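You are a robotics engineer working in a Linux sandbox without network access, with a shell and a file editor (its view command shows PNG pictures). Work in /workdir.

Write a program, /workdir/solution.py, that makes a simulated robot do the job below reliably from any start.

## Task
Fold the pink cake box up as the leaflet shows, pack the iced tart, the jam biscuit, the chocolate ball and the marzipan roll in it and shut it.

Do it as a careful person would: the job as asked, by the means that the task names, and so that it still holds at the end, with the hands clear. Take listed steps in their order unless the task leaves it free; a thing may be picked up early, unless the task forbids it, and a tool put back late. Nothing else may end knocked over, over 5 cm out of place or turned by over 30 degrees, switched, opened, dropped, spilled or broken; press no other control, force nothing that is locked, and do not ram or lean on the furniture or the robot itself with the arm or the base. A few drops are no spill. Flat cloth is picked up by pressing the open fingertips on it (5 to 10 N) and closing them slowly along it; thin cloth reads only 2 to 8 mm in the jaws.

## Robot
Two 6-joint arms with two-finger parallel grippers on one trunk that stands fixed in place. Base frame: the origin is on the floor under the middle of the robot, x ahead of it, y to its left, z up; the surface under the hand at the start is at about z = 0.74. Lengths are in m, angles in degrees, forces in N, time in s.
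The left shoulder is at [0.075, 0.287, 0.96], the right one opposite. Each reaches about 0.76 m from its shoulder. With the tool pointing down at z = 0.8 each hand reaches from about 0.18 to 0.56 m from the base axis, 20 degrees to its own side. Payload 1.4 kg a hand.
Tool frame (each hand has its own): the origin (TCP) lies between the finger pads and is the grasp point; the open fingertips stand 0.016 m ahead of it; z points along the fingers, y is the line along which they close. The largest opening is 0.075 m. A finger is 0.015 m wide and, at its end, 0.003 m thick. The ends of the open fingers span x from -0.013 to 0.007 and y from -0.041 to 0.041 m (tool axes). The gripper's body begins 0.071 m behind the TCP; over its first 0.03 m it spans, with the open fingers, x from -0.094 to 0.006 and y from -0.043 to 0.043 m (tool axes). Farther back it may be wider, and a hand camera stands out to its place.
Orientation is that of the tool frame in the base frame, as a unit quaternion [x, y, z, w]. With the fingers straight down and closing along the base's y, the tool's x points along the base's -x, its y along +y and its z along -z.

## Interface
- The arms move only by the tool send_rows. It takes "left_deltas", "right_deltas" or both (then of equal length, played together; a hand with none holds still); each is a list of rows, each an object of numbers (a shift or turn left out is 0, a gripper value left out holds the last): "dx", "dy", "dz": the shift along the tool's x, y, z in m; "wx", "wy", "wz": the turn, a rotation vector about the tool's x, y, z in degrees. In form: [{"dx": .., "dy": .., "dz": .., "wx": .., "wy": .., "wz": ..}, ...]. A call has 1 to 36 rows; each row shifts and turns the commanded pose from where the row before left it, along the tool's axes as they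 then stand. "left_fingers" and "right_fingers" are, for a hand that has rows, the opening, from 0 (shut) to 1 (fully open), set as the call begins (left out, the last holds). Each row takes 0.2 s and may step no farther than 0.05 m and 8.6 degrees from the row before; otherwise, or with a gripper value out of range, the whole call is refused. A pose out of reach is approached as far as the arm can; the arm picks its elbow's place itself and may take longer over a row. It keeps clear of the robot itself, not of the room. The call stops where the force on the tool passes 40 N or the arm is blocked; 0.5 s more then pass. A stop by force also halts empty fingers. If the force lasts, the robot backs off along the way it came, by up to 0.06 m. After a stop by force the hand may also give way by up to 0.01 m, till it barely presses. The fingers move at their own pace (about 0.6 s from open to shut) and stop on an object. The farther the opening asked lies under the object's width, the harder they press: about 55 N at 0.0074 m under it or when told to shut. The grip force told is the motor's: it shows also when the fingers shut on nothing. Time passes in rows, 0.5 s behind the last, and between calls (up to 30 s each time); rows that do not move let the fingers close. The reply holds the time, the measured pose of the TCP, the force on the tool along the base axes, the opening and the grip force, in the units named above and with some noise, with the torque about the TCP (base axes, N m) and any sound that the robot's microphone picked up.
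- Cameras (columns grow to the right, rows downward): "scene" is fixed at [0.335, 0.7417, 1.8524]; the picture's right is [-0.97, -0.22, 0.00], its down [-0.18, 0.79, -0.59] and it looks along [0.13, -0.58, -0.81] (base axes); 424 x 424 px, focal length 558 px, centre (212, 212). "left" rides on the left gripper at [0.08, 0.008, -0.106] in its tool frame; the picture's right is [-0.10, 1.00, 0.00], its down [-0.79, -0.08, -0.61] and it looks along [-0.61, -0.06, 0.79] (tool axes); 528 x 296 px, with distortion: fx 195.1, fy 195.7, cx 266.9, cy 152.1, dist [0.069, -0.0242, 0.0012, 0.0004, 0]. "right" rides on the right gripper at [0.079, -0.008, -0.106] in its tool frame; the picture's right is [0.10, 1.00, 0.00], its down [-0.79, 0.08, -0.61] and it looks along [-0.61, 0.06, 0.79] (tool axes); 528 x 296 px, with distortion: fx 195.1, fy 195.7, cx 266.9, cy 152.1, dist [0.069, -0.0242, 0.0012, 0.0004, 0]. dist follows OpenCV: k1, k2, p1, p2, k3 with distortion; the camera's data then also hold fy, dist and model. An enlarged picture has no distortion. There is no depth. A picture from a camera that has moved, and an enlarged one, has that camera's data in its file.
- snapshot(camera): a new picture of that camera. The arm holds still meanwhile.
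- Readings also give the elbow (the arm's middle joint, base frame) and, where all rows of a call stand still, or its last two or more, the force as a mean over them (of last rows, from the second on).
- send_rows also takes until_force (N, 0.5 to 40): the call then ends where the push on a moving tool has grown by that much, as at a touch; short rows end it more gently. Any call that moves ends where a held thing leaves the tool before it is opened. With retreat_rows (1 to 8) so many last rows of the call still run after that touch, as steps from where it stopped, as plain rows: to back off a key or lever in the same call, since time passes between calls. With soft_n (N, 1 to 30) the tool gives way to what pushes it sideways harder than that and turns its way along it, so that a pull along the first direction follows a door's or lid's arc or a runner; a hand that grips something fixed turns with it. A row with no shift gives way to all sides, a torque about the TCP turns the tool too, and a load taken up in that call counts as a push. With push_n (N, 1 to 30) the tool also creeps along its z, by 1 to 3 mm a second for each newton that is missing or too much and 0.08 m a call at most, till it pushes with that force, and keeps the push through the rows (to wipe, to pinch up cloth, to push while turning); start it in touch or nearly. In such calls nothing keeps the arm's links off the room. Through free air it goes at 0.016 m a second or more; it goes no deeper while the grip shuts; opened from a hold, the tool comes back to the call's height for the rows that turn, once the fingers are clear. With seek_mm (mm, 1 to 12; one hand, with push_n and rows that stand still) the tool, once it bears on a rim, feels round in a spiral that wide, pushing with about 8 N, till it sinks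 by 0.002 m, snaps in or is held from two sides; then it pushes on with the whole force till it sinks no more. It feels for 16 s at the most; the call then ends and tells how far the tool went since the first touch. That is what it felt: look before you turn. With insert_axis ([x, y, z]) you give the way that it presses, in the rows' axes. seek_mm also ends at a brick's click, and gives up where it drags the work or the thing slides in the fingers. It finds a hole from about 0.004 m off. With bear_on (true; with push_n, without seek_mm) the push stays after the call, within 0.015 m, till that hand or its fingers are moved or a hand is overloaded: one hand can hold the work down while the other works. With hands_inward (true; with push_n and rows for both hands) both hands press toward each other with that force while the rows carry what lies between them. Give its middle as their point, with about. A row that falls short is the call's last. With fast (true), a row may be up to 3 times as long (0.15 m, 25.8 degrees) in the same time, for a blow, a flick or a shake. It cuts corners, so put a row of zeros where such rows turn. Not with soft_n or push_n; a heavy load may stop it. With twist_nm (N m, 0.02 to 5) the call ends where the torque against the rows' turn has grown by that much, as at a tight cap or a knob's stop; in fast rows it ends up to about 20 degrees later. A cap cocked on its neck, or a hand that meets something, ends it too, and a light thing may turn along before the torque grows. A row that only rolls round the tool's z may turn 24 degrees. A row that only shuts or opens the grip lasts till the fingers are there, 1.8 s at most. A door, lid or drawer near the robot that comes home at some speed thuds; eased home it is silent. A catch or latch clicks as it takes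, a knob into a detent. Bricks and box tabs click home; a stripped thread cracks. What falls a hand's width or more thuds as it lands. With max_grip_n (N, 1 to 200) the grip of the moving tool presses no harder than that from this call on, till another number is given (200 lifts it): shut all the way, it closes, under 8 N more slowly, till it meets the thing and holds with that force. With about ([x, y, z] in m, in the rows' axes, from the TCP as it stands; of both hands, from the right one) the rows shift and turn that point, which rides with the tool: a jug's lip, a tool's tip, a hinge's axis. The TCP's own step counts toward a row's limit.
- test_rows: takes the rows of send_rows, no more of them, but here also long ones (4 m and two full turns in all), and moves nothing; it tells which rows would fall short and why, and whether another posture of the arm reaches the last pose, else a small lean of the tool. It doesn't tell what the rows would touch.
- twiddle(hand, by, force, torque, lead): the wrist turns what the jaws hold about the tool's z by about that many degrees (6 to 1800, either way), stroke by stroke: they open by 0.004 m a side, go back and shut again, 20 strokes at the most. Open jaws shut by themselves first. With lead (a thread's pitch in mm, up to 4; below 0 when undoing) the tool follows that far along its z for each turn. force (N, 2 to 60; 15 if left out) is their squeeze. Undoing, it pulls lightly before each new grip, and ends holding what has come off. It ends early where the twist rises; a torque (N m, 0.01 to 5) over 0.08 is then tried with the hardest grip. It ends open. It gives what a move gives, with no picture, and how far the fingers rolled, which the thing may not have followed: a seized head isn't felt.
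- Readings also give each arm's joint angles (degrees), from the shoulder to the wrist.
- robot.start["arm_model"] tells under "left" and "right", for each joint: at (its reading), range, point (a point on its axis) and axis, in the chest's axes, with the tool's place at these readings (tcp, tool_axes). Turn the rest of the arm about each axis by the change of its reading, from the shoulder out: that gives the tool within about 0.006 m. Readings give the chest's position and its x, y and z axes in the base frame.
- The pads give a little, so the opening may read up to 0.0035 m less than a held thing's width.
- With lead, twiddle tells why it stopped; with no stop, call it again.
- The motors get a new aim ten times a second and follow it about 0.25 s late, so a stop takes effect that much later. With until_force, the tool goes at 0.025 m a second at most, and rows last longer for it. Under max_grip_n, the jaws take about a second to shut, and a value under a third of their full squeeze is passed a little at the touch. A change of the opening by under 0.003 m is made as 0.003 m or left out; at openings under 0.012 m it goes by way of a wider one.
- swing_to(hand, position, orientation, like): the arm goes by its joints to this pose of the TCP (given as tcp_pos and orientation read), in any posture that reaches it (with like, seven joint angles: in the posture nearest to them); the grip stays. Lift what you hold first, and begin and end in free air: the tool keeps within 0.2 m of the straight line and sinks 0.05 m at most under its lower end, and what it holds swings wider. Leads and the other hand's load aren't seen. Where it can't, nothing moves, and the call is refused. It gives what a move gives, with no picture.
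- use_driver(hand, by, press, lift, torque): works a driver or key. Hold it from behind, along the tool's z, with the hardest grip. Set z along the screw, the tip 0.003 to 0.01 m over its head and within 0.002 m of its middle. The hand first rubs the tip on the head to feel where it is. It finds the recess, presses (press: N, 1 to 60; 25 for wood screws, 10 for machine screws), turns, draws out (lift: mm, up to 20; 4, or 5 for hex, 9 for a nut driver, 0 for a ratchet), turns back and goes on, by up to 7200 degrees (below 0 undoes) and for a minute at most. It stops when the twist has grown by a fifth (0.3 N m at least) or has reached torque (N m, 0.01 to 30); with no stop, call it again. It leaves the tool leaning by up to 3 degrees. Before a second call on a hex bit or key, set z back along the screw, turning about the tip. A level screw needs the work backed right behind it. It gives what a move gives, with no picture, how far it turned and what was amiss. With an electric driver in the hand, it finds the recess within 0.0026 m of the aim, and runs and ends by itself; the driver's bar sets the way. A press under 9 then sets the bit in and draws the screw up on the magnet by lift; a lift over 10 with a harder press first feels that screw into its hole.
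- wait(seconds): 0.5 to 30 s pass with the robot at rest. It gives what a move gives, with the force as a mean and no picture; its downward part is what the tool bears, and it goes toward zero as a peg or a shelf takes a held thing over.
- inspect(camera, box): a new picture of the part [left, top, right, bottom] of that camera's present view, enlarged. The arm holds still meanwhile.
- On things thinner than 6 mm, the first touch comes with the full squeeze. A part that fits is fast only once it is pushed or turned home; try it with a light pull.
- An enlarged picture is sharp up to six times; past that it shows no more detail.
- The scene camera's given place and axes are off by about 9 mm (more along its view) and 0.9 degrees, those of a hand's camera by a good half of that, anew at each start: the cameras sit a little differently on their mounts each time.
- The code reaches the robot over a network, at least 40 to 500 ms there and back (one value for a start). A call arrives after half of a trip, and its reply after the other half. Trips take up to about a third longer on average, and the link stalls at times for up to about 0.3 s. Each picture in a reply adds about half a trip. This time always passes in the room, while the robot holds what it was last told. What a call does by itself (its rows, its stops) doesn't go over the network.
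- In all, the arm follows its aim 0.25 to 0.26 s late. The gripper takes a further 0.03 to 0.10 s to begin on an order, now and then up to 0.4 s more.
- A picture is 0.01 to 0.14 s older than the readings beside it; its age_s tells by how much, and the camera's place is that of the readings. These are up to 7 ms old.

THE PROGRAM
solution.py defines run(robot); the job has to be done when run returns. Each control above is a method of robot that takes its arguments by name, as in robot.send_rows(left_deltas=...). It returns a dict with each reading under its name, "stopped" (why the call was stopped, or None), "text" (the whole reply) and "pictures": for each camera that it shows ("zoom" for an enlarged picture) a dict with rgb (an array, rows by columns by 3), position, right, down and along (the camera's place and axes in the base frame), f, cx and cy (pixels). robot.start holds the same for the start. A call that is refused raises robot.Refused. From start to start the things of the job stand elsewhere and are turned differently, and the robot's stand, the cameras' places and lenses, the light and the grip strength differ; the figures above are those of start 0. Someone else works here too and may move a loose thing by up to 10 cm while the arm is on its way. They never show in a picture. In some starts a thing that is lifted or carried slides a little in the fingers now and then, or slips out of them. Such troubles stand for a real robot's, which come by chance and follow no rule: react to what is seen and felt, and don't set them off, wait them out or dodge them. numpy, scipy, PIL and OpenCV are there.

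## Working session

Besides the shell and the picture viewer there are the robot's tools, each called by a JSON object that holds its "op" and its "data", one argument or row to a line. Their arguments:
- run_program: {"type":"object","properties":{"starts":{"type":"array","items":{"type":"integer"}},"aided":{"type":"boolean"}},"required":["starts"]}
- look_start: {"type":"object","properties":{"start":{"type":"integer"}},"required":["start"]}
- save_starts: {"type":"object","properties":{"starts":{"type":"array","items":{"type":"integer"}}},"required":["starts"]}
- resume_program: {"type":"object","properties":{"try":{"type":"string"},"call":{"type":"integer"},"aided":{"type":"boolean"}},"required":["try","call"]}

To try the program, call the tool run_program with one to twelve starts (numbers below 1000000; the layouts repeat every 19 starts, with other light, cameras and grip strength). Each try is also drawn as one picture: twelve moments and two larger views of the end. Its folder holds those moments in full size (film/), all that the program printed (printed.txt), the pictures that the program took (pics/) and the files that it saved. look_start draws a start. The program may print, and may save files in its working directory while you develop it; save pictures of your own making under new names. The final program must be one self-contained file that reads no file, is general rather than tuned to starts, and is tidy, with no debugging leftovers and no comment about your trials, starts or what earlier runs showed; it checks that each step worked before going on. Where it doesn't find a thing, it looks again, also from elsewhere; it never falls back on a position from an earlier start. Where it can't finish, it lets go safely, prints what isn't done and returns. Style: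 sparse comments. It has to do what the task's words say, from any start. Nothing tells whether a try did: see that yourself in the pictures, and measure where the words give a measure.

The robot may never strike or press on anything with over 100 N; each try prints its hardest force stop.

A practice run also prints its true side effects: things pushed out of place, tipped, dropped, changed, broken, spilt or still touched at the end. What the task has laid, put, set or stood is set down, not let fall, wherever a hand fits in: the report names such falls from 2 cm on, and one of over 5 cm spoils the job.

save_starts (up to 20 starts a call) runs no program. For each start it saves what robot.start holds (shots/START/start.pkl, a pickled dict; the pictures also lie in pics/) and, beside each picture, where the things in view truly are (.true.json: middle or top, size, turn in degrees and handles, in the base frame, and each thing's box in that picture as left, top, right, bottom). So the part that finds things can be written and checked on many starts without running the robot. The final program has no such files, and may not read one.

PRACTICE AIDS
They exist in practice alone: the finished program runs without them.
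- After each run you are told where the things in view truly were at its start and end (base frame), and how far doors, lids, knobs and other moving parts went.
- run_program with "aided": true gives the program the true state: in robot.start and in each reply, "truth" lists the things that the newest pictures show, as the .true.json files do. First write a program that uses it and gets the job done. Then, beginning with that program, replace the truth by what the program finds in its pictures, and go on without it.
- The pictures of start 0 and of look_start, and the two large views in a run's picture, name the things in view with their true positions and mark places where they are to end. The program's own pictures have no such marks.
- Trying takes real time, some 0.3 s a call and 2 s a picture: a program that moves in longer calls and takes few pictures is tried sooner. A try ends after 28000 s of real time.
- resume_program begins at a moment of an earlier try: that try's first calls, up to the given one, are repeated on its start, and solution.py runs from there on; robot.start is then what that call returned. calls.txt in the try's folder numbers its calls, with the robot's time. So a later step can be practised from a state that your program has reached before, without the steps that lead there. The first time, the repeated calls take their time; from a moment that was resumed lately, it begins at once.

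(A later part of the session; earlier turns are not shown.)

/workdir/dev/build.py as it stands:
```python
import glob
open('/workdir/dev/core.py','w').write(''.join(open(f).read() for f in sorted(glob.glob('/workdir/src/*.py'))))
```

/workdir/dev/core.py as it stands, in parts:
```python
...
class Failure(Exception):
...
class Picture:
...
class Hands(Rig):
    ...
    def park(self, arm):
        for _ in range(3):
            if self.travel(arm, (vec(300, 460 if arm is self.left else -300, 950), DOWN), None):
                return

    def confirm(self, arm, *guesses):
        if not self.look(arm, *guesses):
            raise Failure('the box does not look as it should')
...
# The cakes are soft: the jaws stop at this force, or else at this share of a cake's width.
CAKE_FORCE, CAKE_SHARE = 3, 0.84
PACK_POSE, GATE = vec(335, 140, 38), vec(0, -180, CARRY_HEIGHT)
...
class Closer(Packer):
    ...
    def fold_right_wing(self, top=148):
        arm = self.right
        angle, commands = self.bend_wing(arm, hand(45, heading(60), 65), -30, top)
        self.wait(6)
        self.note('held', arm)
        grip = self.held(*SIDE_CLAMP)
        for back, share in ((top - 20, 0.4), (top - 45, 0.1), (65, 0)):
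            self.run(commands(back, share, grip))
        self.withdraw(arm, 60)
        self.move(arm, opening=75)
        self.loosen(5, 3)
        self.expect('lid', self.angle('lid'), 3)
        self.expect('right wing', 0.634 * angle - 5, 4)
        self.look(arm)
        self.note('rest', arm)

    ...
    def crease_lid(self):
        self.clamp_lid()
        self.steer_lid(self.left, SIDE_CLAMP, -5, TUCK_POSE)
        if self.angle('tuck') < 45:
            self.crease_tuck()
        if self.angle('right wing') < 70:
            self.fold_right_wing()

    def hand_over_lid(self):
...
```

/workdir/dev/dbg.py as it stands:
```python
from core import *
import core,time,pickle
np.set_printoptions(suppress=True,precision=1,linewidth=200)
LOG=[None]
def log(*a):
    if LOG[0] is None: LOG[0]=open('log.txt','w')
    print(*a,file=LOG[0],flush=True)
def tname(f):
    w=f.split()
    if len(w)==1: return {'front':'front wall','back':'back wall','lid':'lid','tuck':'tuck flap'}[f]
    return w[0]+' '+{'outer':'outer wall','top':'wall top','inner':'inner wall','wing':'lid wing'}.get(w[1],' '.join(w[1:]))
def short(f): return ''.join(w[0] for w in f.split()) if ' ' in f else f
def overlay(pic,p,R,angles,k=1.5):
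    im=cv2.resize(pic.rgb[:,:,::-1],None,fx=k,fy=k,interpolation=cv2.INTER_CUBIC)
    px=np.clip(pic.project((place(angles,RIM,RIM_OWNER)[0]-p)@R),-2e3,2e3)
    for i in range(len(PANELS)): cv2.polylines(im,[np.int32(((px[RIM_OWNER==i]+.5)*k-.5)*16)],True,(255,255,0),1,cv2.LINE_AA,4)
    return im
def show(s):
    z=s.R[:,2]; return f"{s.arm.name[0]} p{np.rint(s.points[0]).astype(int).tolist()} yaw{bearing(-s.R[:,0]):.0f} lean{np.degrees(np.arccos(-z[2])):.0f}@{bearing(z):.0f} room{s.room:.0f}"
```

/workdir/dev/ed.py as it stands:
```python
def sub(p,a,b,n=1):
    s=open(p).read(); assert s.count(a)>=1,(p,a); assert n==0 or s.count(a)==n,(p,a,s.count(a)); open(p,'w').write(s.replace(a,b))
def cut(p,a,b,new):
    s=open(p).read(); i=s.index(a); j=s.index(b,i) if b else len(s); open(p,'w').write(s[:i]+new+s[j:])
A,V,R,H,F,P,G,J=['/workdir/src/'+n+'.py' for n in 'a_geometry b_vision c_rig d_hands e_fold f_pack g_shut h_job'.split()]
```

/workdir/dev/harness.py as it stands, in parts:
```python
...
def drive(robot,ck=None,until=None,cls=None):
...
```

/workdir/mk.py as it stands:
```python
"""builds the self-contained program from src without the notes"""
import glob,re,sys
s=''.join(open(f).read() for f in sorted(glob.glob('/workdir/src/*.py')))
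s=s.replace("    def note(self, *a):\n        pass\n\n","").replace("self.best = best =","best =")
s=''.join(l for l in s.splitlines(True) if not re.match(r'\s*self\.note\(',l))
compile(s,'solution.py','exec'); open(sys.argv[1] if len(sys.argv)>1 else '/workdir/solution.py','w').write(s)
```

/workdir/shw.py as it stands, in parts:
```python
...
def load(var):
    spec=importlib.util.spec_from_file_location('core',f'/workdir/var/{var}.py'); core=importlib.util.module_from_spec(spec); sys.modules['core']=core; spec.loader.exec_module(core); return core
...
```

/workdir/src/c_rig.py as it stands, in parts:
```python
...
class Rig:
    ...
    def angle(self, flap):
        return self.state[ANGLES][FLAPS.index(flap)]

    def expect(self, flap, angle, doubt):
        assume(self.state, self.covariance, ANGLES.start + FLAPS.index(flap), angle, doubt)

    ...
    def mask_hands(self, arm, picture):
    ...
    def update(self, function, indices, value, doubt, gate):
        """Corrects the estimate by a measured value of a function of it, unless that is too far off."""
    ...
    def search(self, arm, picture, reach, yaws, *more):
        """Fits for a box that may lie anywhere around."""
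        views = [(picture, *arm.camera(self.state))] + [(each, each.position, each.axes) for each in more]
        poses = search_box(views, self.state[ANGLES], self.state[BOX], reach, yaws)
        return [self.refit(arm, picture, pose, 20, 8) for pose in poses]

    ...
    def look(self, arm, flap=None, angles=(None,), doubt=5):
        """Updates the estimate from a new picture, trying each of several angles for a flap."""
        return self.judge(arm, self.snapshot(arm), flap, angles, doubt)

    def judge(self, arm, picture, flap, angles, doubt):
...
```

```bash
cd /workdir && python3 - <<'E'
import sys; sys.path.insert(0,'dev')
from ed import *
sub(P,"CAKE_FORCE, CAKE_SHARE = 3, 0.84","CAKE_FORCE, CAKE_SHARE = 3, 0.8")
sub(G,"""        self.expect('right wing', 0.634 * angle - 5, 4)
        self.look(arm)
""","""        self.look(arm, 'right wing', (0.634 * angle - 5, 45, 10), 4)
""")
sub(G,"""        if self.angle('right wing') < 70:
            self.fold_right_wing()
""","""        for _ in range(3):
            if self.angle('right wing') < 70:
                self.fold_right_wing()
        if self.angle('right wing') < 70:
            raise Failure('the right wing does not stay folded')
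""")
E
grep -n "def expect" -A8 src/c_rig.py; grep -n "def assume" -A8 src/*.py; grep -n "def adopt" -A8 src/c_rig.py; cat dev/harness.py | head -120
```

```text
106:    def expect(self, flap, angle, doubt):
107-        assume(self.state, self.covariance, ANGLES.start + FLAPS.index(flap), angle, doubt)
108-
109-    def fix(self, *flaps):
110-        for flap in flaps:
111-            self.expect(flap, 89.5, 0.6)
112-            self.fixed.add(flap)
113-
114-    def loosen(self, shift, yaw):
src/c_rig.py:65:def assume(state, covariance, index, value, doubt):
src/c_rig.py-66-    state[index] = value
src/c_rig.py-67-    covariance[index, :] = covariance[:, index] = 0
src/c_rig.py-68-    covariance[index, index] = doubt ** 2
src/c_rig.py-69-
src/c_rig.py-70-
src/c_rig.py-71-def linearise(function, state, indices):
src/c_rig.py-72-    value = function(state)
src/c_rig.py-73-    J = np.zeros((len(value), len(state)))
330:    def adopt(self, fits):
331-        self.best = best = max(fits, key=lambda fit: fit.score)
332-        if best.inliers < 25 or best.spill > 0.06 or best.bare > 0.5:
333-            return False
334-        self.state, self.covariance = best.state, best.covariance
335-        return True
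336-
337-    def look(self, arm, flap=None, angles=(None,), doubt=5):
338-        """Updates the estimate from a new picture, trying each of several angles for a flap."""
from dbg import *
import traceback,os,copy
class Wrap:
    def __init__(s,robot): s._r=robot; s.start=robot.start; s.Refused=robot.Refused; s.n=0; s.truth={}; s.seen=[]; s.t=0; s.lastpics={}; s.eat(robot.start)
    def eat(s,r):
        if 'truth' in r:
            s.seen=[t['name'].replace('pink cake box ','') for t in r['truth']]
            for n,t in zip(s.seen,r['truth']): s.truth[n]=t
        if 'right' in r.get('pictures',{}): s.lastpic=r['pictures']['right']
        s.lastpics.update(r.get('pictures',{}))
        if 'left_ft_force' in r: s.F={k:np.linalg.norm(r[k+'_ft_force']) for k in('left','right')}
        s.t=r.get('t',s.t); s.reply=r; return r
    def __getattr__(s,k):
        f=getattr(s._r,k)
        def g(**kw):
            s.n+=1; r=s.eat(f(**kw))
            if k not in('snapshot','inspect'):
                ex=[l[:210] for l in r['text'].split('\n') if not l.startswith(('left_','right_','t:','chest','left joints','right joints','stops so','stopped: None','stopped: no'))]
                if max(s.F.values())>28: log('  F',s.n,{k[0]:np.round(r[k+'_ft_force']).astype(int).tolist() for k in s.F if s.F[k]>28},[f.name for f in traceback.extract_stack()[-6:-2] if f.name not in('move','go','run')][-1:])
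                if ex: log('  #',s.n,ex,*([repr(r['stopped'])[:60]] if r['stopped'] else []))
            return r
        return g
def dev(Base):
    class Dev(Base):
        verbose=True
        def note(s,tag,arm=None,at=O):
            if not s.verbose: return
            r=s.robot
            if arm is not None and r.truth and s.last!=r.n: r.snapshot(camera=arm.name)
            a=' '.join(f"{short(f)}={r.truth[tname(f)]['now']:.0f}({s.angle(f):.0f})" for f in FLAPS if tname(f) in r.seen and (abs(r.truth[tname(f)]['now'])>2 or abs(s.angle(f))>2) and not (abs(s.angle(f)-89)<2.5 and abs(r.truth[tname(f)]['now']-89.5)<3))
            b=r.truth.get('pink cake box')
            log(f'{r.n} {r.t:.0f}s {tag}',*([arm.name[0],s.where(arm,at),'f',s.push(arm),f'w{arm.width:.1f}/{getattr(arm,"squeeze",0):.0f}',*(['e',(inverse(arm.side,*arm.sent)-arm.joints-arm.sag-arm.drag)] if s.errs else [])] if arm else []),*[f'F{k[0]}{v:.0f}' for k,v in r.F.items() if v>26],'|',a,'|',*([np.array([b['centre'][0]*1e3,b['centre'][1]*1e3,wrap(b['yaw']+90)]).astype(int),f"tilt{b['tilt']}"*(b['tilt']>0)] if b else []),np.rint(s.state[BOX]).astype(int))
        def push(self, arm):
            """The force that the joints' deflection tells of, in the box's axes."""
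            weights = 1 / vec(6, 8, 7, 0.7, 0.7, 0.7)
            torques = JOINT_STIFFNESS * np.radians((inverse(arm.side,*arm.sent)-arm.joints-arm.sag-arm.drag))
            J = jacobian(arm.side, arm.joints)[:3]
            return box_frame(self.state)[1].T @ np.linalg.lstsq(J.T * weights[:, None], weights * torques, rcond=None)[0]
        last=-1; errs=False; clicks=0
        def judge(s,arm,pic,*a):
            p0=s.where(arm); before=copy.deepcopy({k:v for k,v in s.__dict__.items() if k in('state','covariance','left','right','arms','fixed')})
            t0=time.process_time(); ok=Base.judge(s,arm,pic,*a); r=s.robot; s.last=r.n; d=np.linalg.norm(s.where(arm)-p0); b=s.best
            T={f:r.truth[tname(f)]['now'] for f in FLAPS if tname(f) in r.seen}
            off=[f"{short(f)}={T[f]:.0f}({s.angle(f):.0f})" for f in T if abs(T[f]-s.angle(f))>7]
            if not ok or d>10 or b.inliers<45 or b.spill>0.015 or b.surprise>30 or off: log(f'  look#{r.n} {arm.name[0]} ok={ok} shift {d:.0f} n{b.inliers} sp{b.spill:.3f} bare{b.bare:.2f} su{b.surprise:.0f} {time.process_time()-t0:.1f}s',*off)
            os.makedirs('ov',exist_ok=True); cv2.imwrite(f'ov/{r.n:03d}.jpg',overlay(pic,*s.view(arm,b.state),b.state[ANGLES]))
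            pickle.dump((before,arm.name,r.lastpics[arm.name],a,T),open(f'ov/{r.n:03d}.pkl','wb'))
            return ok
        def snapshot(s,arm):
            s.pic=Base.snapshot(s,arm)
            if arm is s.right and s.step=='pack':
                T=s.robot.truth; s.shots.append(dict(n=s.robot.n,known=dict(s.cakes),state=s.state[:3].copy(),data=s.robot.lastpic,cam=arm.camera(s.state),pose=s.pose(arm),w=arm.width,truth={n:T[n] for n in CAKES if n in s.robot.seen},by=traceback.extract_stack()[-2].name))
                pickle.dump(s.shots,open('cakes.pkl','wb'))
            return s.pic
        step=None
        def ck(s,name):
            s.__dict__.pop("note",None)
            d={k:v for k,v in s.__dict__.items() if k not in('robot','pic','sight','shots','best')}
            pickle.dump((d,s.robot.n,s.robot.truth),open(f'ck_{name}.pkl','wb')); log(f'== ck {name} call {s.robot.n} t {s.robot.t}')
        def film(s,size=450,p=None):
            c=s.scene0; d=(box_frame(s.state)[0]+[0,0,50] if p is None else p)-c.position; u,v=c.project(d@c.axes); r=c.focal[0]*size/2/(d@c.axes[:,2])
            u,v=np.clip([u,v],r,424-r); z=s.robot.inspect(camera='scene',box=[float(x) for x in(u-r,v-r,u+r,v+r)])['pictures']['zoom']
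            os.makedirs('ov',exist_ok=True); cv2.imwrite(f'ov/{s.robot.n:03d}z.jpg',z['rgb'][:,:,::-1])
        def zoom(s,arm,at=O,r=45):
            p,A=arm.camera_mount(s.state); u,v=s.pic0.project((at-p)@A)
            u,v=np.clip(u,r,528-r),np.clip(v,r,296-r); z=s.robot.inspect(camera=arm.name,box=[float(x) for x in(u-r,v-r,u+r,v+r)])['pictures']['zoom']
            os.makedirs('ov',exist_ok=True); cv2.imwrite(f'ov/{s.robot.n:03d}h.jpg',z['rgb'][:,:,::-1])
        def peek(s,arm,point,r=30,flat=None):
            p,A=s.view(arm); u,v=s.pic0.project((point-p)@A)
            u,v=np.clip(u,r,528-r),np.clip(v,r,296-r); z=s.robot.inspect(camera=arm.name,box=[float(x) for x in(u-r,v-r,u+r,v+r)])['pictures']['zoom']
            os.makedirs('ov',exist_ok=True); cv2.imwrite(f'ov/{s.robot.n:03d}p.jpg',z['rgb'][:,:,::-1])
            if flat:
                zp=Picture(z); wide=s.pic; A2=A@(wide.axes.T@zp.axes); k=12
                gu,gv=np.meshgrid(np.arange(-flat*k,flat*k)/k,np.arange(-15*k,15*k)/k)
                P=np.stack([point[0]+gu,point[1]-gv,0*gu+point[2]],-1); px=zp.project((P-p)@A2).astype(np.float32)
                im=cv2.remap(z['rgb'][:,:,::-1],px[...,0],px[...,1],cv2.INTER_LINEAR)
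                for m in range(-14,15,2): cv2.line(im,(0,(15-m)*k),(10+10*(m%10==0),(15-m)*k),(255,0,0))
                for m in range(-flat,flat,2): cv2.line(im,((flat+m)*k,0),((flat+m)*k,10+10*(m%10==0)),(255,0,0))
                cv2.imwrite(f'ov/{s.robot.n:03d}f.jpg',im)
        pic0=Picture(pickle.load(open('/workdir/shots/0/start.pkl','rb'))['pictures']['left'])
    def make(robot,ck=None):
        w=Wrap(robot)
        if ck is None:
            g=Dev(w); g.scene0=Picture(robot.start['pictures']['scene']); return g
        g=Dev.__new__(Dev); d,w.n,w.truth=pickle.load(open(ck,'rb')); g.__dict__.update(d); g.robot=w
        for a in g.arms:
            if not hasattr(a,'adrift'): a.adrift=False
        return g
    return make
def guard(f):
    def run(robot):
        try: f(robot)
        except Exception: log(traceback.format_exc()[-700:])
    return run
NAMES=[s[0].__name__ for s in STEPS]
def drive(robot,ck=None,until=None,cls=None):
    g=dev(cls or Closer)(robot,ck); g.shots=[]
    if ck is None: g.park(g.right)
    name=ck and os.path.basename(ck)[3:-4]
    first=0 if ck is None else NAMES.index({'find_blank':'survey','set_box':'fold_left_side'}.get(name,name))+1
    if not hasattr(g,'packed'): g.cakes,g.packed,g.places,g.surveys={},[],[],0
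    for step,(_,_,flaps) in zip(NAMES[first:],STEPS[first:]):
        g.step=step
        def logged(g):
            try: getattr(g,step)()
            except Exception as e:
                log('RETRY',g.robot.n,repr(e),[f.name for f in traceback.extract_tb(e.__traceback__)][1:]); g.film(); raise
        try: attempt(g,logged,flaps)
        except Exception:
            log(traceback.format_exc()[-300:]); print('FAILED in',step); g.film(); break
        if step=='pack' and g.robot.truth:
            T=g.robot.truth; b=T['pink cake box']; B=rot(Z,b['yaw']+90)
            log('  ',*[f"{n[:5]} {(np.array(T[n]['centre'])-b['centre'])*1e3@B} t{T[n]['tilt']}" for n in CAKES])
        g.ck(step)
        if step==until: return g
    g.clear_hands()
    return g
def borrow(robot,ck):
    """a job with the calibration of another run on the same start, and the box as it truly is"""
    g=dev(Closer)(robot,ck); g.shots=[]; r=g.robot; r.n=0; g.wait(0.5)
```

```bash
cd /workdir && python3 - <<'E'
import sys; sys.path.insert(0,'dev')
from ed import *
sub(G,"""        self.look(arm, 'right wing', (0.634 * angle - 5, 45, 10), 4)
""","""        self.expect('right wing', 0.634 * angle - 5, 4)
        self.look(arm, 'right wing', (self.angle('right wing'), 45, 10), 4)
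""")
E
python3 dev/build.py; ls *.py dev/*.py | tr '\n' ' '; grep -n "rest r" runs/1[0-3]*/log.txt | grep "rw=[789]" | cut -c1-60 | head -50; grep -l "ov/" *.py dev/*.py
```

```text
ck_over.py cmp.py cmp2.py cshow.py dev/b1.py dev/build.py dev/c1.py dev/c10.py dev/c11.py dev/c12.py dev/c13.py dev/c14.py dev/c2.py dev/c3.py dev/c4.py dev/c5.py dev/c6.py dev/c7.py dev/c8.py dev/c9.py dev/colchk.py dev/colfit.py dev/colfit2.py dev/colfit3.py dev/colfit4.py dev/colfit5.py dev/core.py dev/d1.py dev/d10.py dev/d11.py dev/d12.py dev/d13.py dev/d14.py dev/d15.py dev/d2.py dev/d3.py dev/d4.py dev/d5.py dev/d6.py dev/d7.py dev/d8.py dev/d9.py dev/dbg.py dev/design.py dev/dry.py dev/ed.py dev/ev.py dev/harness.py dev/k1.py dev/kin.py dev/lib.py dev/o2.py dev/old_fold.py dev/old_hands.py dev/ortho.py dev/p1.py dev/rp.py dev/sol_039.py dev/t1.py dev/t10.py dev/t11.py dev/t12.py dev/t2.py dev/t3.py dev/t4.py dev/t5.py dev/t6.py dev/t7.py dev/t8.py dev/t9.py dev/vis.py dev/viz.py dev/w1.py dev/w2.py dev/w3.py dev/w4.py dev/w5.py dev/w6.py dev/w7.py dev/x1.py drv.py gstat.py gsum.py gx.py lay.py lay2.py light.py light2.py lint.py mk.py mont.py planall.py pm.py pmap.py ps.py shw.py solution.py runs/101_start1903/log.txt:165:505 821s rest r [   5.9 -142.
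runs/101_start2094/log.txt:163:508 804s rest r [   9.5 -141.
runs/101_start2288/log.txt:155:481 985s rest r [   9.7 -139.
runs/101_start2480/log.txt:166:540 841s rest r [   9.2 -138.
runs/101_start2671/log.txt:181:577 1129s rest r [  10.  -143
runs/101_start3057/log.txt:179:535 834s rest r [   4.5 -145.
runs/101_start3230/log.txt:172:534 895s rest r [  12.5 -143.
runs/101_start3616/log.txt:160:498 811s rest r [  13.2 -135.
runs/101_start3813/log.txt:166:520 886s rest r [   9.7 -137.
runs/101_start4008/log.txt:153:488 810s rest r [   7.1 -137.
runs/112_start39997/log.txt:165:518 813s rest r [   6.5 -141
runs/112_start40132/log.txt:168:534 882s rest r [   2.  -138
runs/112_start40268/log.txt:163:518 1016s rest r [   2.9 -14
runs/112_start40397/log.txt:175:540 867s rest r [   9.1 -141
runs/112_start40535/log.txt:159:492 770s rest r [  13.6 -134
runs/112_start40938/log.txt:169:528 843s rest r [   6.3 -136
runs/112_start41072/log.txt:165:535 835s rest r [  15.3 -137
runs/112_start41340/log.txt:175:557 934s rest r [   3.7 -134
runs/112_start41474/log.txt:178:568 890s rest r [   4.9 -143
runs/119_start51040/log.txt:166:513 809s rest r [   7.2 -138
runs/119_start60022/log.txt:163:520 841s rest r [   3.8 -136
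runs/119_start60024/log.txt:173:521 940s rest r [   3.3 -145
runs/119_start60038/log.txt:182:511 903s rest r [   7.5 -141
runs/119_start60095/log.txt:180:548 853s rest r [   7.1 -142
runs/127_start70537/log.txt:187:547 834s rest r [  16.7 -137
runs/127_start70671/log.txt:239:705 1247s rest r [  19.7 -13
runs/127_start72154/log.txt:171:535 851s rest r [  11.  -136
runs/127_start72228/log.txt:190:570 934s rest r [   5.3 -141
runs/127_start72340/log.txt:180:567 933s rest r [  11.  -142
runs/127_start72441/log.txt:234:674 1182s rest r [  17.  -14
runs/127_start72566/log.txt:156:511 1026s rest r [   6.6 -13
runs/127_start72653/log.txt:182:568 886s rest r [   5.5 -140
runs/127_start72788/log.txt:172:523 878s rest r [   9.2 -139
runs/127_start72851/log.txt:194:603 986s rest r [   4.2 -139
runs/127_start72970/log.txt:176:538 885s rest r [   7.5 -140
runs/130_start74013/log.txt:172:528 948s rest r [   7.  -140
cmp.py
shw.py
dev/c10.py
dev/c13.py
dev/c14.py
dev/d11.py
dev/d12.py
dev/ev.py
dev/harness.py
```

```bash
cd /workdir && cat dev/ev.py; cat > wingchk.py <<'E'
import sys,glob,re,copy; sys.path.insert(0,'/workdir/dev')
from dbg import *
from multiprocessing import Pool
def one(item):
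    run,n=item
    before,name,data,a,T=pickle.load(open(f'{run}/ov/{n:03d}.pkl','rb'))
    out=[]
    for ang in (None,45,10):
        g=Closer.__new__(Closer); g.__dict__.update(copy.deepcopy(before)); arm=getattr(g,name)
        pic=g.mask_hands(arm,Picture(data))
        ok=g.judge(arm,pic,'right wing',(g.angle('right wing') if ang is None else ang,),4)
        out.append(f"{g.best.score:.0f}@{g.angle('right wing'):.0f}")
    return run,T.get('right wing'),out
items=[]
for f in sorted(glob.glob('runs/1[0-3]*/log.txt')):
    for l in open(f):
        if ' rest r ' in l and re.search(r'rw=[789]\d',l):
            n=int(l.split()[0]); run=f[:-8]
            if os.path.exists(f'{run}/ov/{n:03d}.pkl'): items.append((run,n))
with Pool(4) as p:
    for r in p.imap(one,items): print(*r)
E
sed -i 's/^import sys,glob,re,copy/import sys,glob,re,copy,os/' wingchk.py; grep -n "def snapshot" -A10 src/c_rig.py; nproc; timeout 500 python3 wingchk.py 2>&1 | tail -50
```

```text
from rp import *
import glob
rows=[]
for p in sorted(f for d in sys.argv[1:] for f in glob.glob(f'/workdir/runs/{d}/ov/*.pkl')):
    g,arm,pic,T,ok=replay(p); b=g.best; a=dict(zip(FLAPS,b.state[ANGLES]))
    e=[abs(a[f]-T[f]) for f in T if abs(T[f])>3 and f not in g.fixed]
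    rows.append((b.inliers,b.spill,np.mean(e) if e else 0,b.surprise))
    if not ok or b.spill>0.025 or b.inliers<50: print(p[14:],ok,b.inliers,f'{b.spill:.3f} {rows[-1][2]:.1f}')
rows=np.array(rows); print(len(rows),'mean',np.round(rows.mean(0),4).tolist(),'spill>0.015',(rows[:,1]>0.015).sum())
212:    def snapshot(self, arm):
213-        picture = Picture(self.robot.snapshot(camera=arm.name)['pictures'][arm.name])
214-        R = picture.axes @ arm.mount[1].T
215-        arm.joints = inverse(arm.side, picture.position - R @ arm.mount[0], R)
216-        moved = np.minimum(np.abs(arm.joints - arm.looked_from) / 25, 1)
217-        self.covariance[arm.offsets, arm.offsets] += np.diag(0.04 * moved + 0.002)
218-        arm.looked_from = arm.joints
219-        if not self.stopped:
220-            arm.trim()
221-        if arm.width > 74 and arm.calibrations < 4:
222-            self.calibrate(arm, picture)
2
runs/101_start1903 90.3 ['571@92', '601@46', '558@92']
runs/101_start2094 90.3 ['645@96', '672@46', '538@12']
runs/101_start2288 86.0 ['671@91', '699@47', '655@91']
runs/101_start2480 91.7 ['704@94', '730@48', '573@10']
runs/101_start2671 92.4 ['672@93', '706@47', '563@10']
runs/101_start3057 88.1 ['656@94', '701@46', '558@10']
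runs/101_start3230 86.4 ['611@87', '648@45', '480@10']
runs/101_start3616 94.4 ['642@97', '675@46', '490@9']
runs/101_start3813 91.9 ['658@94', '693@47', '526@9']
runs/101_start4008 90.3 ['645@93', '670@48', '522@10']
runs/112_start39997 85.4 ['620@90', '643@46', '496@10']
runs/112_start40132 88.6 ['509@95', '536@48', '414@12']
runs/112_start40268 88.6 ['681@93', '715@47', '587@10']
runs/112_start40397 90.0 ['706@94', '738@46', '575@10']
runs/112_start40535 93.2 ['669@95', '700@45', '543@9']
runs/112_start40938 94.3 ['680@97', '708@46', '670@98']
runs/112_start41072 93.7 ['602@95', '628@45', '462@10']
runs/112_start41340 91.3 ['690@94', '718@48', '562@10']
runs/112_start41474 84.0 ['653@89', '682@46', '525@10']
runs/119_start51040 85.7 ['642@89', '671@48', '528@10']
runs/119_start60022 91.7 ['534@93', '554@49', '519@93']
runs/119_start60024 79.4 ['631@87', '663@48', '505@10']
runs/119_start60038 91.5 ['693@95', '720@45', '570@10']
runs/119_start60095 84.9 ['630@89', '662@45', '518@10']
runs/127_start70537 95.8 ['658@99', '690@46', '534@10']
runs/127_start70671 94.1 ['636@95', '666@46', '624@95']
runs/127_start72154 94.6 ['690@96', '720@46', '557@10']
runs/127_start72228 90.9 ['665@95', '674@47', '544@10']
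runs/127_start72340 94.7 ['655@98', '688@47', '529@10']
runs/127_start72441 90.3 ['651@93', '680@46', '544@10']
runs/127_start72566 94.1 ['710@89', '741@48', '579@10']
runs/127_start72653 90.4 ['662@95', '694@48', '533@10']
runs/127_start72788 91.7 ['681@95', '708@48', '541@10']
runs/127_start72851 93.4 ['720@91', '750@47', '589@11']
runs/127_start72970 92.6 ['674@97', '701@46', '563@10']
runs/130_start74013 95.1 ['697@96', '732@46', '573@9']
```

```bash
cd /workdir && python3 - <<'E'
import sys; sys.path.insert(0,'dev')
from ed import *
sub(G,"""        self.look(arm, 'right wing', (self.angle('right wing'), 45, 10), 4)
""","""        self.look(arm)
""")
E
diff -r src bak/src_129; python3 dev/build.py; cat > solution.py <<'E'
import sys; sys.path.insert(0,'/workdir/dev')
from harness import *
class T(Closer):
    short=True
    def bend_wing(s,arm,R,turning,top):
        if arm is s.right and s.short:
            s.short=False
            return Closer.bend_wing(s,arm,R,turning*80/top,80)
        return Closer.bend_wing(s,arm,R,turning,top)
@guard
def run(robot): drive(robot,'/workdir/runs/130_start74013/ck_pack.pkl','shut',T)
E
```

```text
diff -r src/f_pack.py bak/src_129/f_pack.py
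5c5
< CAKE_FORCE, CAKE_SHARE = 3, 0.8
---
> CAKE_FORCE, CAKE_SHARE = 3, 0.84
diff -r src/g_shut.py bak/src_129/g_shut.py
253,255d252
<         for _ in range(3):
<             if self.angle('right wing') < 70:
<                 self.fold_right_wing()
257c254
<             raise Failure('the right wing does not stay folded')
---
>             self.fold_right_wing()
```

{"op": "resume_program", "data": {
  "try": "130_start74013",
  "call": 475,
  "aided": true
}}

```text
start 74013: the program ran to its end; ended at 1081 s after 140 calls; force stops 1, the hardest at 40 N; side effects: none; picture: runs/134_start74013/film.png
truly, at the start (base frame, m): pink cake box middle [0.335, 0.27, 0.741], turned -84.0 degrees; iced tart middle [0.466, -0.228, 0.756], turned -125.0 degrees; pink cake box inside top [0.339, 0.27, 0.742], turned -84.0 degrees; jam biscuit middle [0.41, -0.306, 0.756], turned -125.0 degrees; chocolate ball middle [0.368, -0.158, 0.759], turned -125.0 degrees; marzipan roll middle [0.312, -0.237, 0.756], turned -119.0 degrees; pink cake box right wall top middle [0.352, 0.125, 0.741], turned to 0.0 degrees (shut 90.0, open 0.0); pink cake box right front ear middle [0.266, 0.147, 0.741], turned to -0.0 degrees (shut 90.0, open 0.0); pink cake box right outer wall middle [0.348, 0.153, 0.741], turned to -0.0 degrees (shut 90.0, open 0.0); pink cake box right inner wall middle [0.355, 0.098, 0.741], turned to 0.0 degrees (shut 90.0, open 0.0); pink cake box right back ear middle [0.431, 0.166, 0.741], turned to 0.0 degrees (shut 90.0, open 0.0); pink cake box front wall middle [0.252, 0.26, 0.741], turned to 0.0 degrees (shut 90.0, open 0.0); pink cake box back wall middle [0.419, 0.279, 0.741], turned to -0.0 degrees (shut 90.0, open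 0.0); pink cake box right lid wing middle [0.516, 0.188, 0.741], turned to 0.0 degrees (shut 90.0, open 0.0); pink cake box lid middle [0.502, 0.288, 0.741], turned to 0.0 degrees (shut 90.0, open 0.0); pink cake box left front ear middle [0.24, 0.374, 0.741], turned to -0.0 degrees (shut 90.0, open 0.0)
truly, at the end (base frame, m): pink cake box front wall middle [0.366, 0.108, 0.767], turned to 89.1 degrees (shut 90.0, open 0.0); pink cake box tuck flap middle [0.369, 0.11, 0.766], turned to 93.3 degrees (shut 90.0, open 0.0); pink cake box lid middle [0.42, 0.132, 0.791], turned to 90.7 degrees (shut 90.0, open 0.0); pink cake box right wall top middle [0.456, 0.051, 0.793], turned to 94.8 degrees (shut 90.0, open 0.0); pink cake box right front ear middle [0.425, 0.037, 0.766], turned to 89.5 degrees (shut 90.0, open 0.0); pink cake box left wall top middle [0.384, 0.213, 0.793], turned to 90.7 degrees (shut 90.0, open 0.0); pink cake box right inner wall middle [0.454, 0.053, 0.767], turned to 84.4 degrees (shut 90.0, open 0.0); pink cake box right outer wall middle [0.457, 0.049, 0.767], turned to 89.5 degrees (shut 90.0, open 0.0); pink cake box left outer wall middle [0.383, 0.215, 0.767], turned to 89.5 degrees (shut 90.0, open 0.0); pink cake box left inner wall middle [0.385, 0.21, 0.767], turned to 88.5 degrees (shut 90.0, open 0.0); cake sheet middle [0.389, -0.232, 0.744], turned -125.0 degrees; cake box leaflet middle [0.752, 0.168, 0.873], turned -87.0 degrees
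truly, parts that move: pink cake box right wall top turns from 90 (shut) to 0 (open) degrees: 0 at the start, -0.7 to 103.1 on the way, 94.8 at the end; pink cake box right front ear turns from 90 (shut) to 0 (open) degrees: -0 at the start, -9.2 to 152.5 on the way, 89.5 at the end; pink cake box right outer wall turns from 90 (shut) to 0 (open) degrees: -0 at the start, -0.1 to 90.5 on the way, 89.5 at the end; pink cake box right inner wall turns from 90 (shut) to 0 (open) degrees: 0 at the start, -0.5 to 109.3 on the way, 84.4 at the end; pink cake box right back ear turns from 90 (shut) to 0 (open) degrees: 0 at the start, -7.1 to 145.9 on the way, 89.5 at the end; pink cake box front wall turns from 90 (shut) to 0 (open) degrees: 0 at the start, 0 to 145.2 on the way, 89.1 at the end; pink cake box back wall turns from 90 (shut) to 0 (open) degrees: -0 at the start, -0.3 to 141.1 on the way, 91.5 at the end; pink cake box right lid wing turns from 90 (shut) to 0 (open) degrees: 0 at the start, 0 to 153.1 on the way, 90.5 at the end
```

```bash
cd /workdir; cut -c1-170 runs/134_start74013/log.txt | sed -n 8,50p; cp -r src bak/src_135; python3 mk.py && python3 lint.py solution.py; cp solution.py bak/solution_135.py; wc -l solution.py
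```

```text
495 908s held r [ 74.1 -49.8 161.7] f [0.4 0.9 0.2] w1.1/54 | lid=-20(-4) tuck=105(-0) rt=95(89) | [355 136  13]  [347 142  13]
500 914s rest r [  20.7 -110.5  203.9] f [ 1.3  1.6 -0.7] w75.1/0 | lid=-6(-5) tuck=61(60) | [354 137  12]  [347 142  13]
502 918s hover r [  62.1 -153.6  147.2] f [-0. -0.  0.] w75.1/0 | lid=-6(-4) tuck=61(59) | [354 137  12]  [350 141  13]
506 924s goal 24 lag 5 dr 3 push [0.  0.  0.5] r [  59.4 -116.5  120.3] f [-0.9  0.7  0.2] w0.0/32 | lid=-6(-4) tuck=61(59) lw=2(0) rt=95(89) rw=14(-0) | [352 139  11]  [
508 925s goal 43 lag 8 dr 3 push [0.  0.2 1.2] r [  47.6 -112.7  120.9] f [ 0.2  2.8 -1. ] w0.0/31 | lid=-6(-4) tuck=61(59) lw=3(0) rt=95(89) rw=28(-0) | [351 139  10]  [
510 927s goal 59 lag -4 dr 3 push [0.  0.5 1.9] r [  36.7 -101.5  122.2] f [ 1.1  3.  -1.3] w0.0/31 | lid=-6(-4) tuck=61(59) lw=3(0) rt=95(89) rw=52(-0) | [351 139  10]  
512 928s goal 80 lag 2 dr -2 push [0.  0.7 2.2] r [ 34.8 -93.1 124.3] f [ 1.7  3.7 -1.2] w0.0/32 | lid=-6(-4) tuck=61(59) lw=2(0) rt=95(89) rw=68(-0) | [351 138  11]  [35
514 935s held r [ 34.5 -92.9 124.1] f [ 1.9  3.8 -1.2] w0.0/31 | lid=-6(-4) tuck=61(59) lw=2(0) rt=95(89) rw=69(-0) | [351 138  11]  [350 141  13]
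  look#520 r ok=True shift 7 n244 sp0.000 bare0.02 su2 0.1s rw=58(46)
520 942s rest r [   6.8 -142.4  148.6] f [-0. -0.  0.] w74.9/0 | lid=-6(-5) tuck=61(60) lw=2(1) rt=95(89) rw=58(46) | [351 138  11]  [348 139  12]
  look#522 r ok=True shift 1 n194 sp0.000 bare0.04 su1 0.0s rw=58(45)
522 945s hover r [  20.6 -155.4  144.6] f [0. 0. 0.] w74.9/0 | lid=-6(-5) tuck=61(60) lw=2(1) rt=95(89) rw=58(45) | [351 138  11]  [348 140  12]
526 950s goal 70 lag -1 dr -2 push [0.  0.  0.5] r [ 39.3 -95.  129.4] f [ 1.4  1.5 -1.2] w0.0/42 | lid=-6(-5) tuck=61(60) rt=95(89) rw=66(45) | [351 138  11]  [348 140  
528 951s goal 94 lag -3 dr -4 push [ 0.  -0.2  0.9] r [ 36.6 -83.1 129.4] f [ 1.   1.9 -0.4] w0.0/42 | lid=-6(-5) tuck=61(60) rt=95(89) rw=92(45) | [351 138  11]  [348 14
530 953s goal 112 lag -6 dr -2 push [ 0.  -0.4  0.8] r [ 36.7 -72.6 129.8] f [ 2.   2.3 -0.8] w0.0/42 | lid=-6(-5) tuck=61(60) rt=95(89) rw=116(45) | [351 138  11]  [348 
532 954s goal 132 lag -4 dr 3 push [ 0.  -0.6  0.5] r [ 37.7 -60.9 124.4] f [0.7 0.8 0.5] w0.0/41 | lid=-6(-5) tuck=61(60) rt=95(89) ri=84(89) rw=137(45) | [351 138  11] 
534 956s goal 148 lag -4 dr 4 push [ 0.  -0.3  0.3] r [ 44.7 -54.6 125.2] f [1.1 0.5 0.4] w0.0/42 | lid=-6(-5) tuck=61(60) rt=95(89) rw=153(45) | [351 138  11]  [348 140 
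536 963s held r [ 44.9 -54.4 125.5] f [1.2 0.6 0.4] w0.0/41 | lid=-6(-5) tuck=61(60) rt=95(89) rw=153(45) | [351 137  11]  [348 140  12]
542 969s rest r [   7.3 -134.8  158.4] f [-0. -0. -0.] w74.9/0 | lid=-6(-4) tuck=61(60) rt=95(89) rw=91(92) | [353 137  10]  [350 139  10]
545 975s hover r [ 15.9   3.5 219.4] f [-0. -0.  0.] w74.9/0 | lid=13(13) tuck=61(60) rw=91(92) | [353 132  10]  [345 132  10]
547 977s above r [ 22.2  -6.1 185.9] f [-0.2 -0.2  0.2] w40.0/0 | lid=13(13) tuck=61(60) rw=91(92) | [353 132  10]  [345 132  10]
549 979s down 33 r [ 26.4  -8.7 169.6] f [-0.2 -0.1 -1.1] w40.0/0 | lid=13(13) tuck=79(60) rw=91(92) | [353 132  10]  [345 132  10]
551 980s down 18 r [ 29.4  -9.  154.8] f [ 0.2  0.3 -2.2] w40.0/0 | lid=14(13) tuck=109(60) rw=91(92) | [353 132  10]  [345 132  10]
553 982s down 3 r [ 26.6 -10.2 134.7] f [ 0.4  0.  -1.4] w40.0/0 | lid=14(13) tuck=128(60) rt=95(89) rw=91(92) | [353 132  10]  [345 132  10]
555 984s squeezed r [ 32.1  -9.  136. ] f [ 0.1  0.1 -1. ] w17.3/1 | lid=13(13) tuck=150(150) rt=95(89) rw=91(92) | [353 132  10]  [345 132  10]
564 1000s gripped l [ 60.4 107.8 115.9] f [ 0.3 -0.   0.4] w1.1/54 | lid=-5(-4) tuck=152(150) lw=8(8) rt=95(89) | [358 138  10]  [355 142  12]
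566 1004s over l [ 38.2  80.1 118.5] f [ 1.   0.3 -0.2] w1.1/54 | lid=-4(-4) tuck=152(150) lw=92(8) | [358 139  10]  [355 142  12]
572 1016s rest l [ 12.6 123.9 164.6] f [0. 0. 0.] w74.7/0 | lid=-4(-4) tuck=153(150) lw=51(52) rt=95(89) ri=84(89) rw=90(94) | [358 138  11]  [355 139  13]
574 1021s hover l [ 32.5 153.6 157.1] f [ 0. -0. -0.] w74.7/0 | lid=-4(-4) tuck=153(149) lw=51(53) rt=95(89) ri=84(89) rw=90(93) | [359 138  11]  [356 139  12]
578 1027s goal 76 lag 2 dr 0 push [0.  0.  0.5] l [ 36.1  94.3 125.5] f [ 0.9 -2.2 -1.3] w0.0/37 | lid=-4(-4) tuck=155(149) lw=73(53) rw=90(93) | [359 138  11]  [356 139 
580 1028s goal 99 lag -1 dr -4 push [ 0.  -0.   0.9] l [ 35.1  82.2 125.7] f [ 1.4 -2.5 -0.8] w0.0/37 | lid=-3(-4) tuck=154(149) lw=96(53) rw=90(93) | [359 138  11]  [356
582 1030s goal 106 lag -1 dr -1 push [0.  0.3 0.9] l [ 32.9  77.4 124.5] f [ 0.4 -1.1 -0.1] w0.0/37 | lid=-4(-4) tuck=154(149) lw=104(53) rw=90(93) | [359 138  11]  [356 
584 1034s guided l [-17.   78.3  68. ] f [ 0.6 -1.8 -0.2] w0.0/37 | lid=53(54) tuck=154(149) lw=104(53) rt=95(89) rw=90(93) | [360 137  10]  [356 139  12]
587 1041s checked l [-11.9  81.5 190.5] f [0. 0. 0.] w75.1/0 | lid=53(55) tuck=154(149) rt=95(89) ri=84(89) rw=90(93) | [360 137  10]  [357 137  11]
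589 1044s lowered r [-27.1  -4.   91.1] f [ 0.  0. -0.] w17.3/1 | lid=55(58) tuck=154(149) rt=95(89) ri=84(89) rw=90(93) | [416 132  22]  [420 130  22]
591 1047s hover l [  2.8  53.9 149.8] f [ 0. -0. -0.] w75.1/0 | lid=56(58) tuck=154(149) rt=95(89) ri=84(89) rw=90(93) | [416 132  22]  [415 130  24]
593 1049s low r [-30.6  -5.5  70.1] f [-0.8 -0.4 -0.8] w17.3/2 | lid=70(72) tuck=152(149) rt=95(89) ri=84(89) rw=90(93) | [417 132  22]  [415 130  24]
595 1051s on lid l [-11.4  57.4  74.9] f [ 0.5 -0.3 -2.1] w0.0/40 | lid=73(72) tuck=152(149) rt=95(89) rw=90(93) | [417 131  22]  [415 130  24]
597 1053s opened r [-34.7  -8.   65.1] f [-0.9 -0.5  2. ] w27.4/1 | lid=73(72) tuck=132(149) rt=95(89) rw=90(93) | [419 132  23]  [415 130  24]
599 1054s out 12 r [-44.1 -10.6  66.3] f [0.5 0.5 1. ] w27.4/0 | lid=74(74) tuck=117(149) rw=90(93) | [420 132  24]  [415 130  24]
601 1056s out 24 r [-51.7 -12.3  73. ] f [-0.2  0.7  1.2] w27.4/0 | lid=76(75) tuck=100(149) rw=90(93) | [420 132  24]  [415 130  24]
603 1058s out 40 r [-64.9 -11.9  81.8] f [ 1.4  1.7 -0.6] w27.4/0 | lid=78(77) tuck=99(149) rw=90(93) | [420 132  24]  [415 130  24]
605 1059s right off r [-59.5 -12.1 117.6] f [ 1.3  1.7 -0.2] w27.4/0 | lid=78(77) tuck=99(149) rw=90(93) | [420 132  24]  [415 130  24]
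default only pinch squeeze
default only pinch tilt
default only scoop opening
default only sweep_ear push
default only lift_edge push
default only hold_ear lean
default only fold_right_wing top
default only crease_left_wing top
default only crease_tuck top
1913 lines; >120: 0 >130: 0 max 120
1913 solution.py
```

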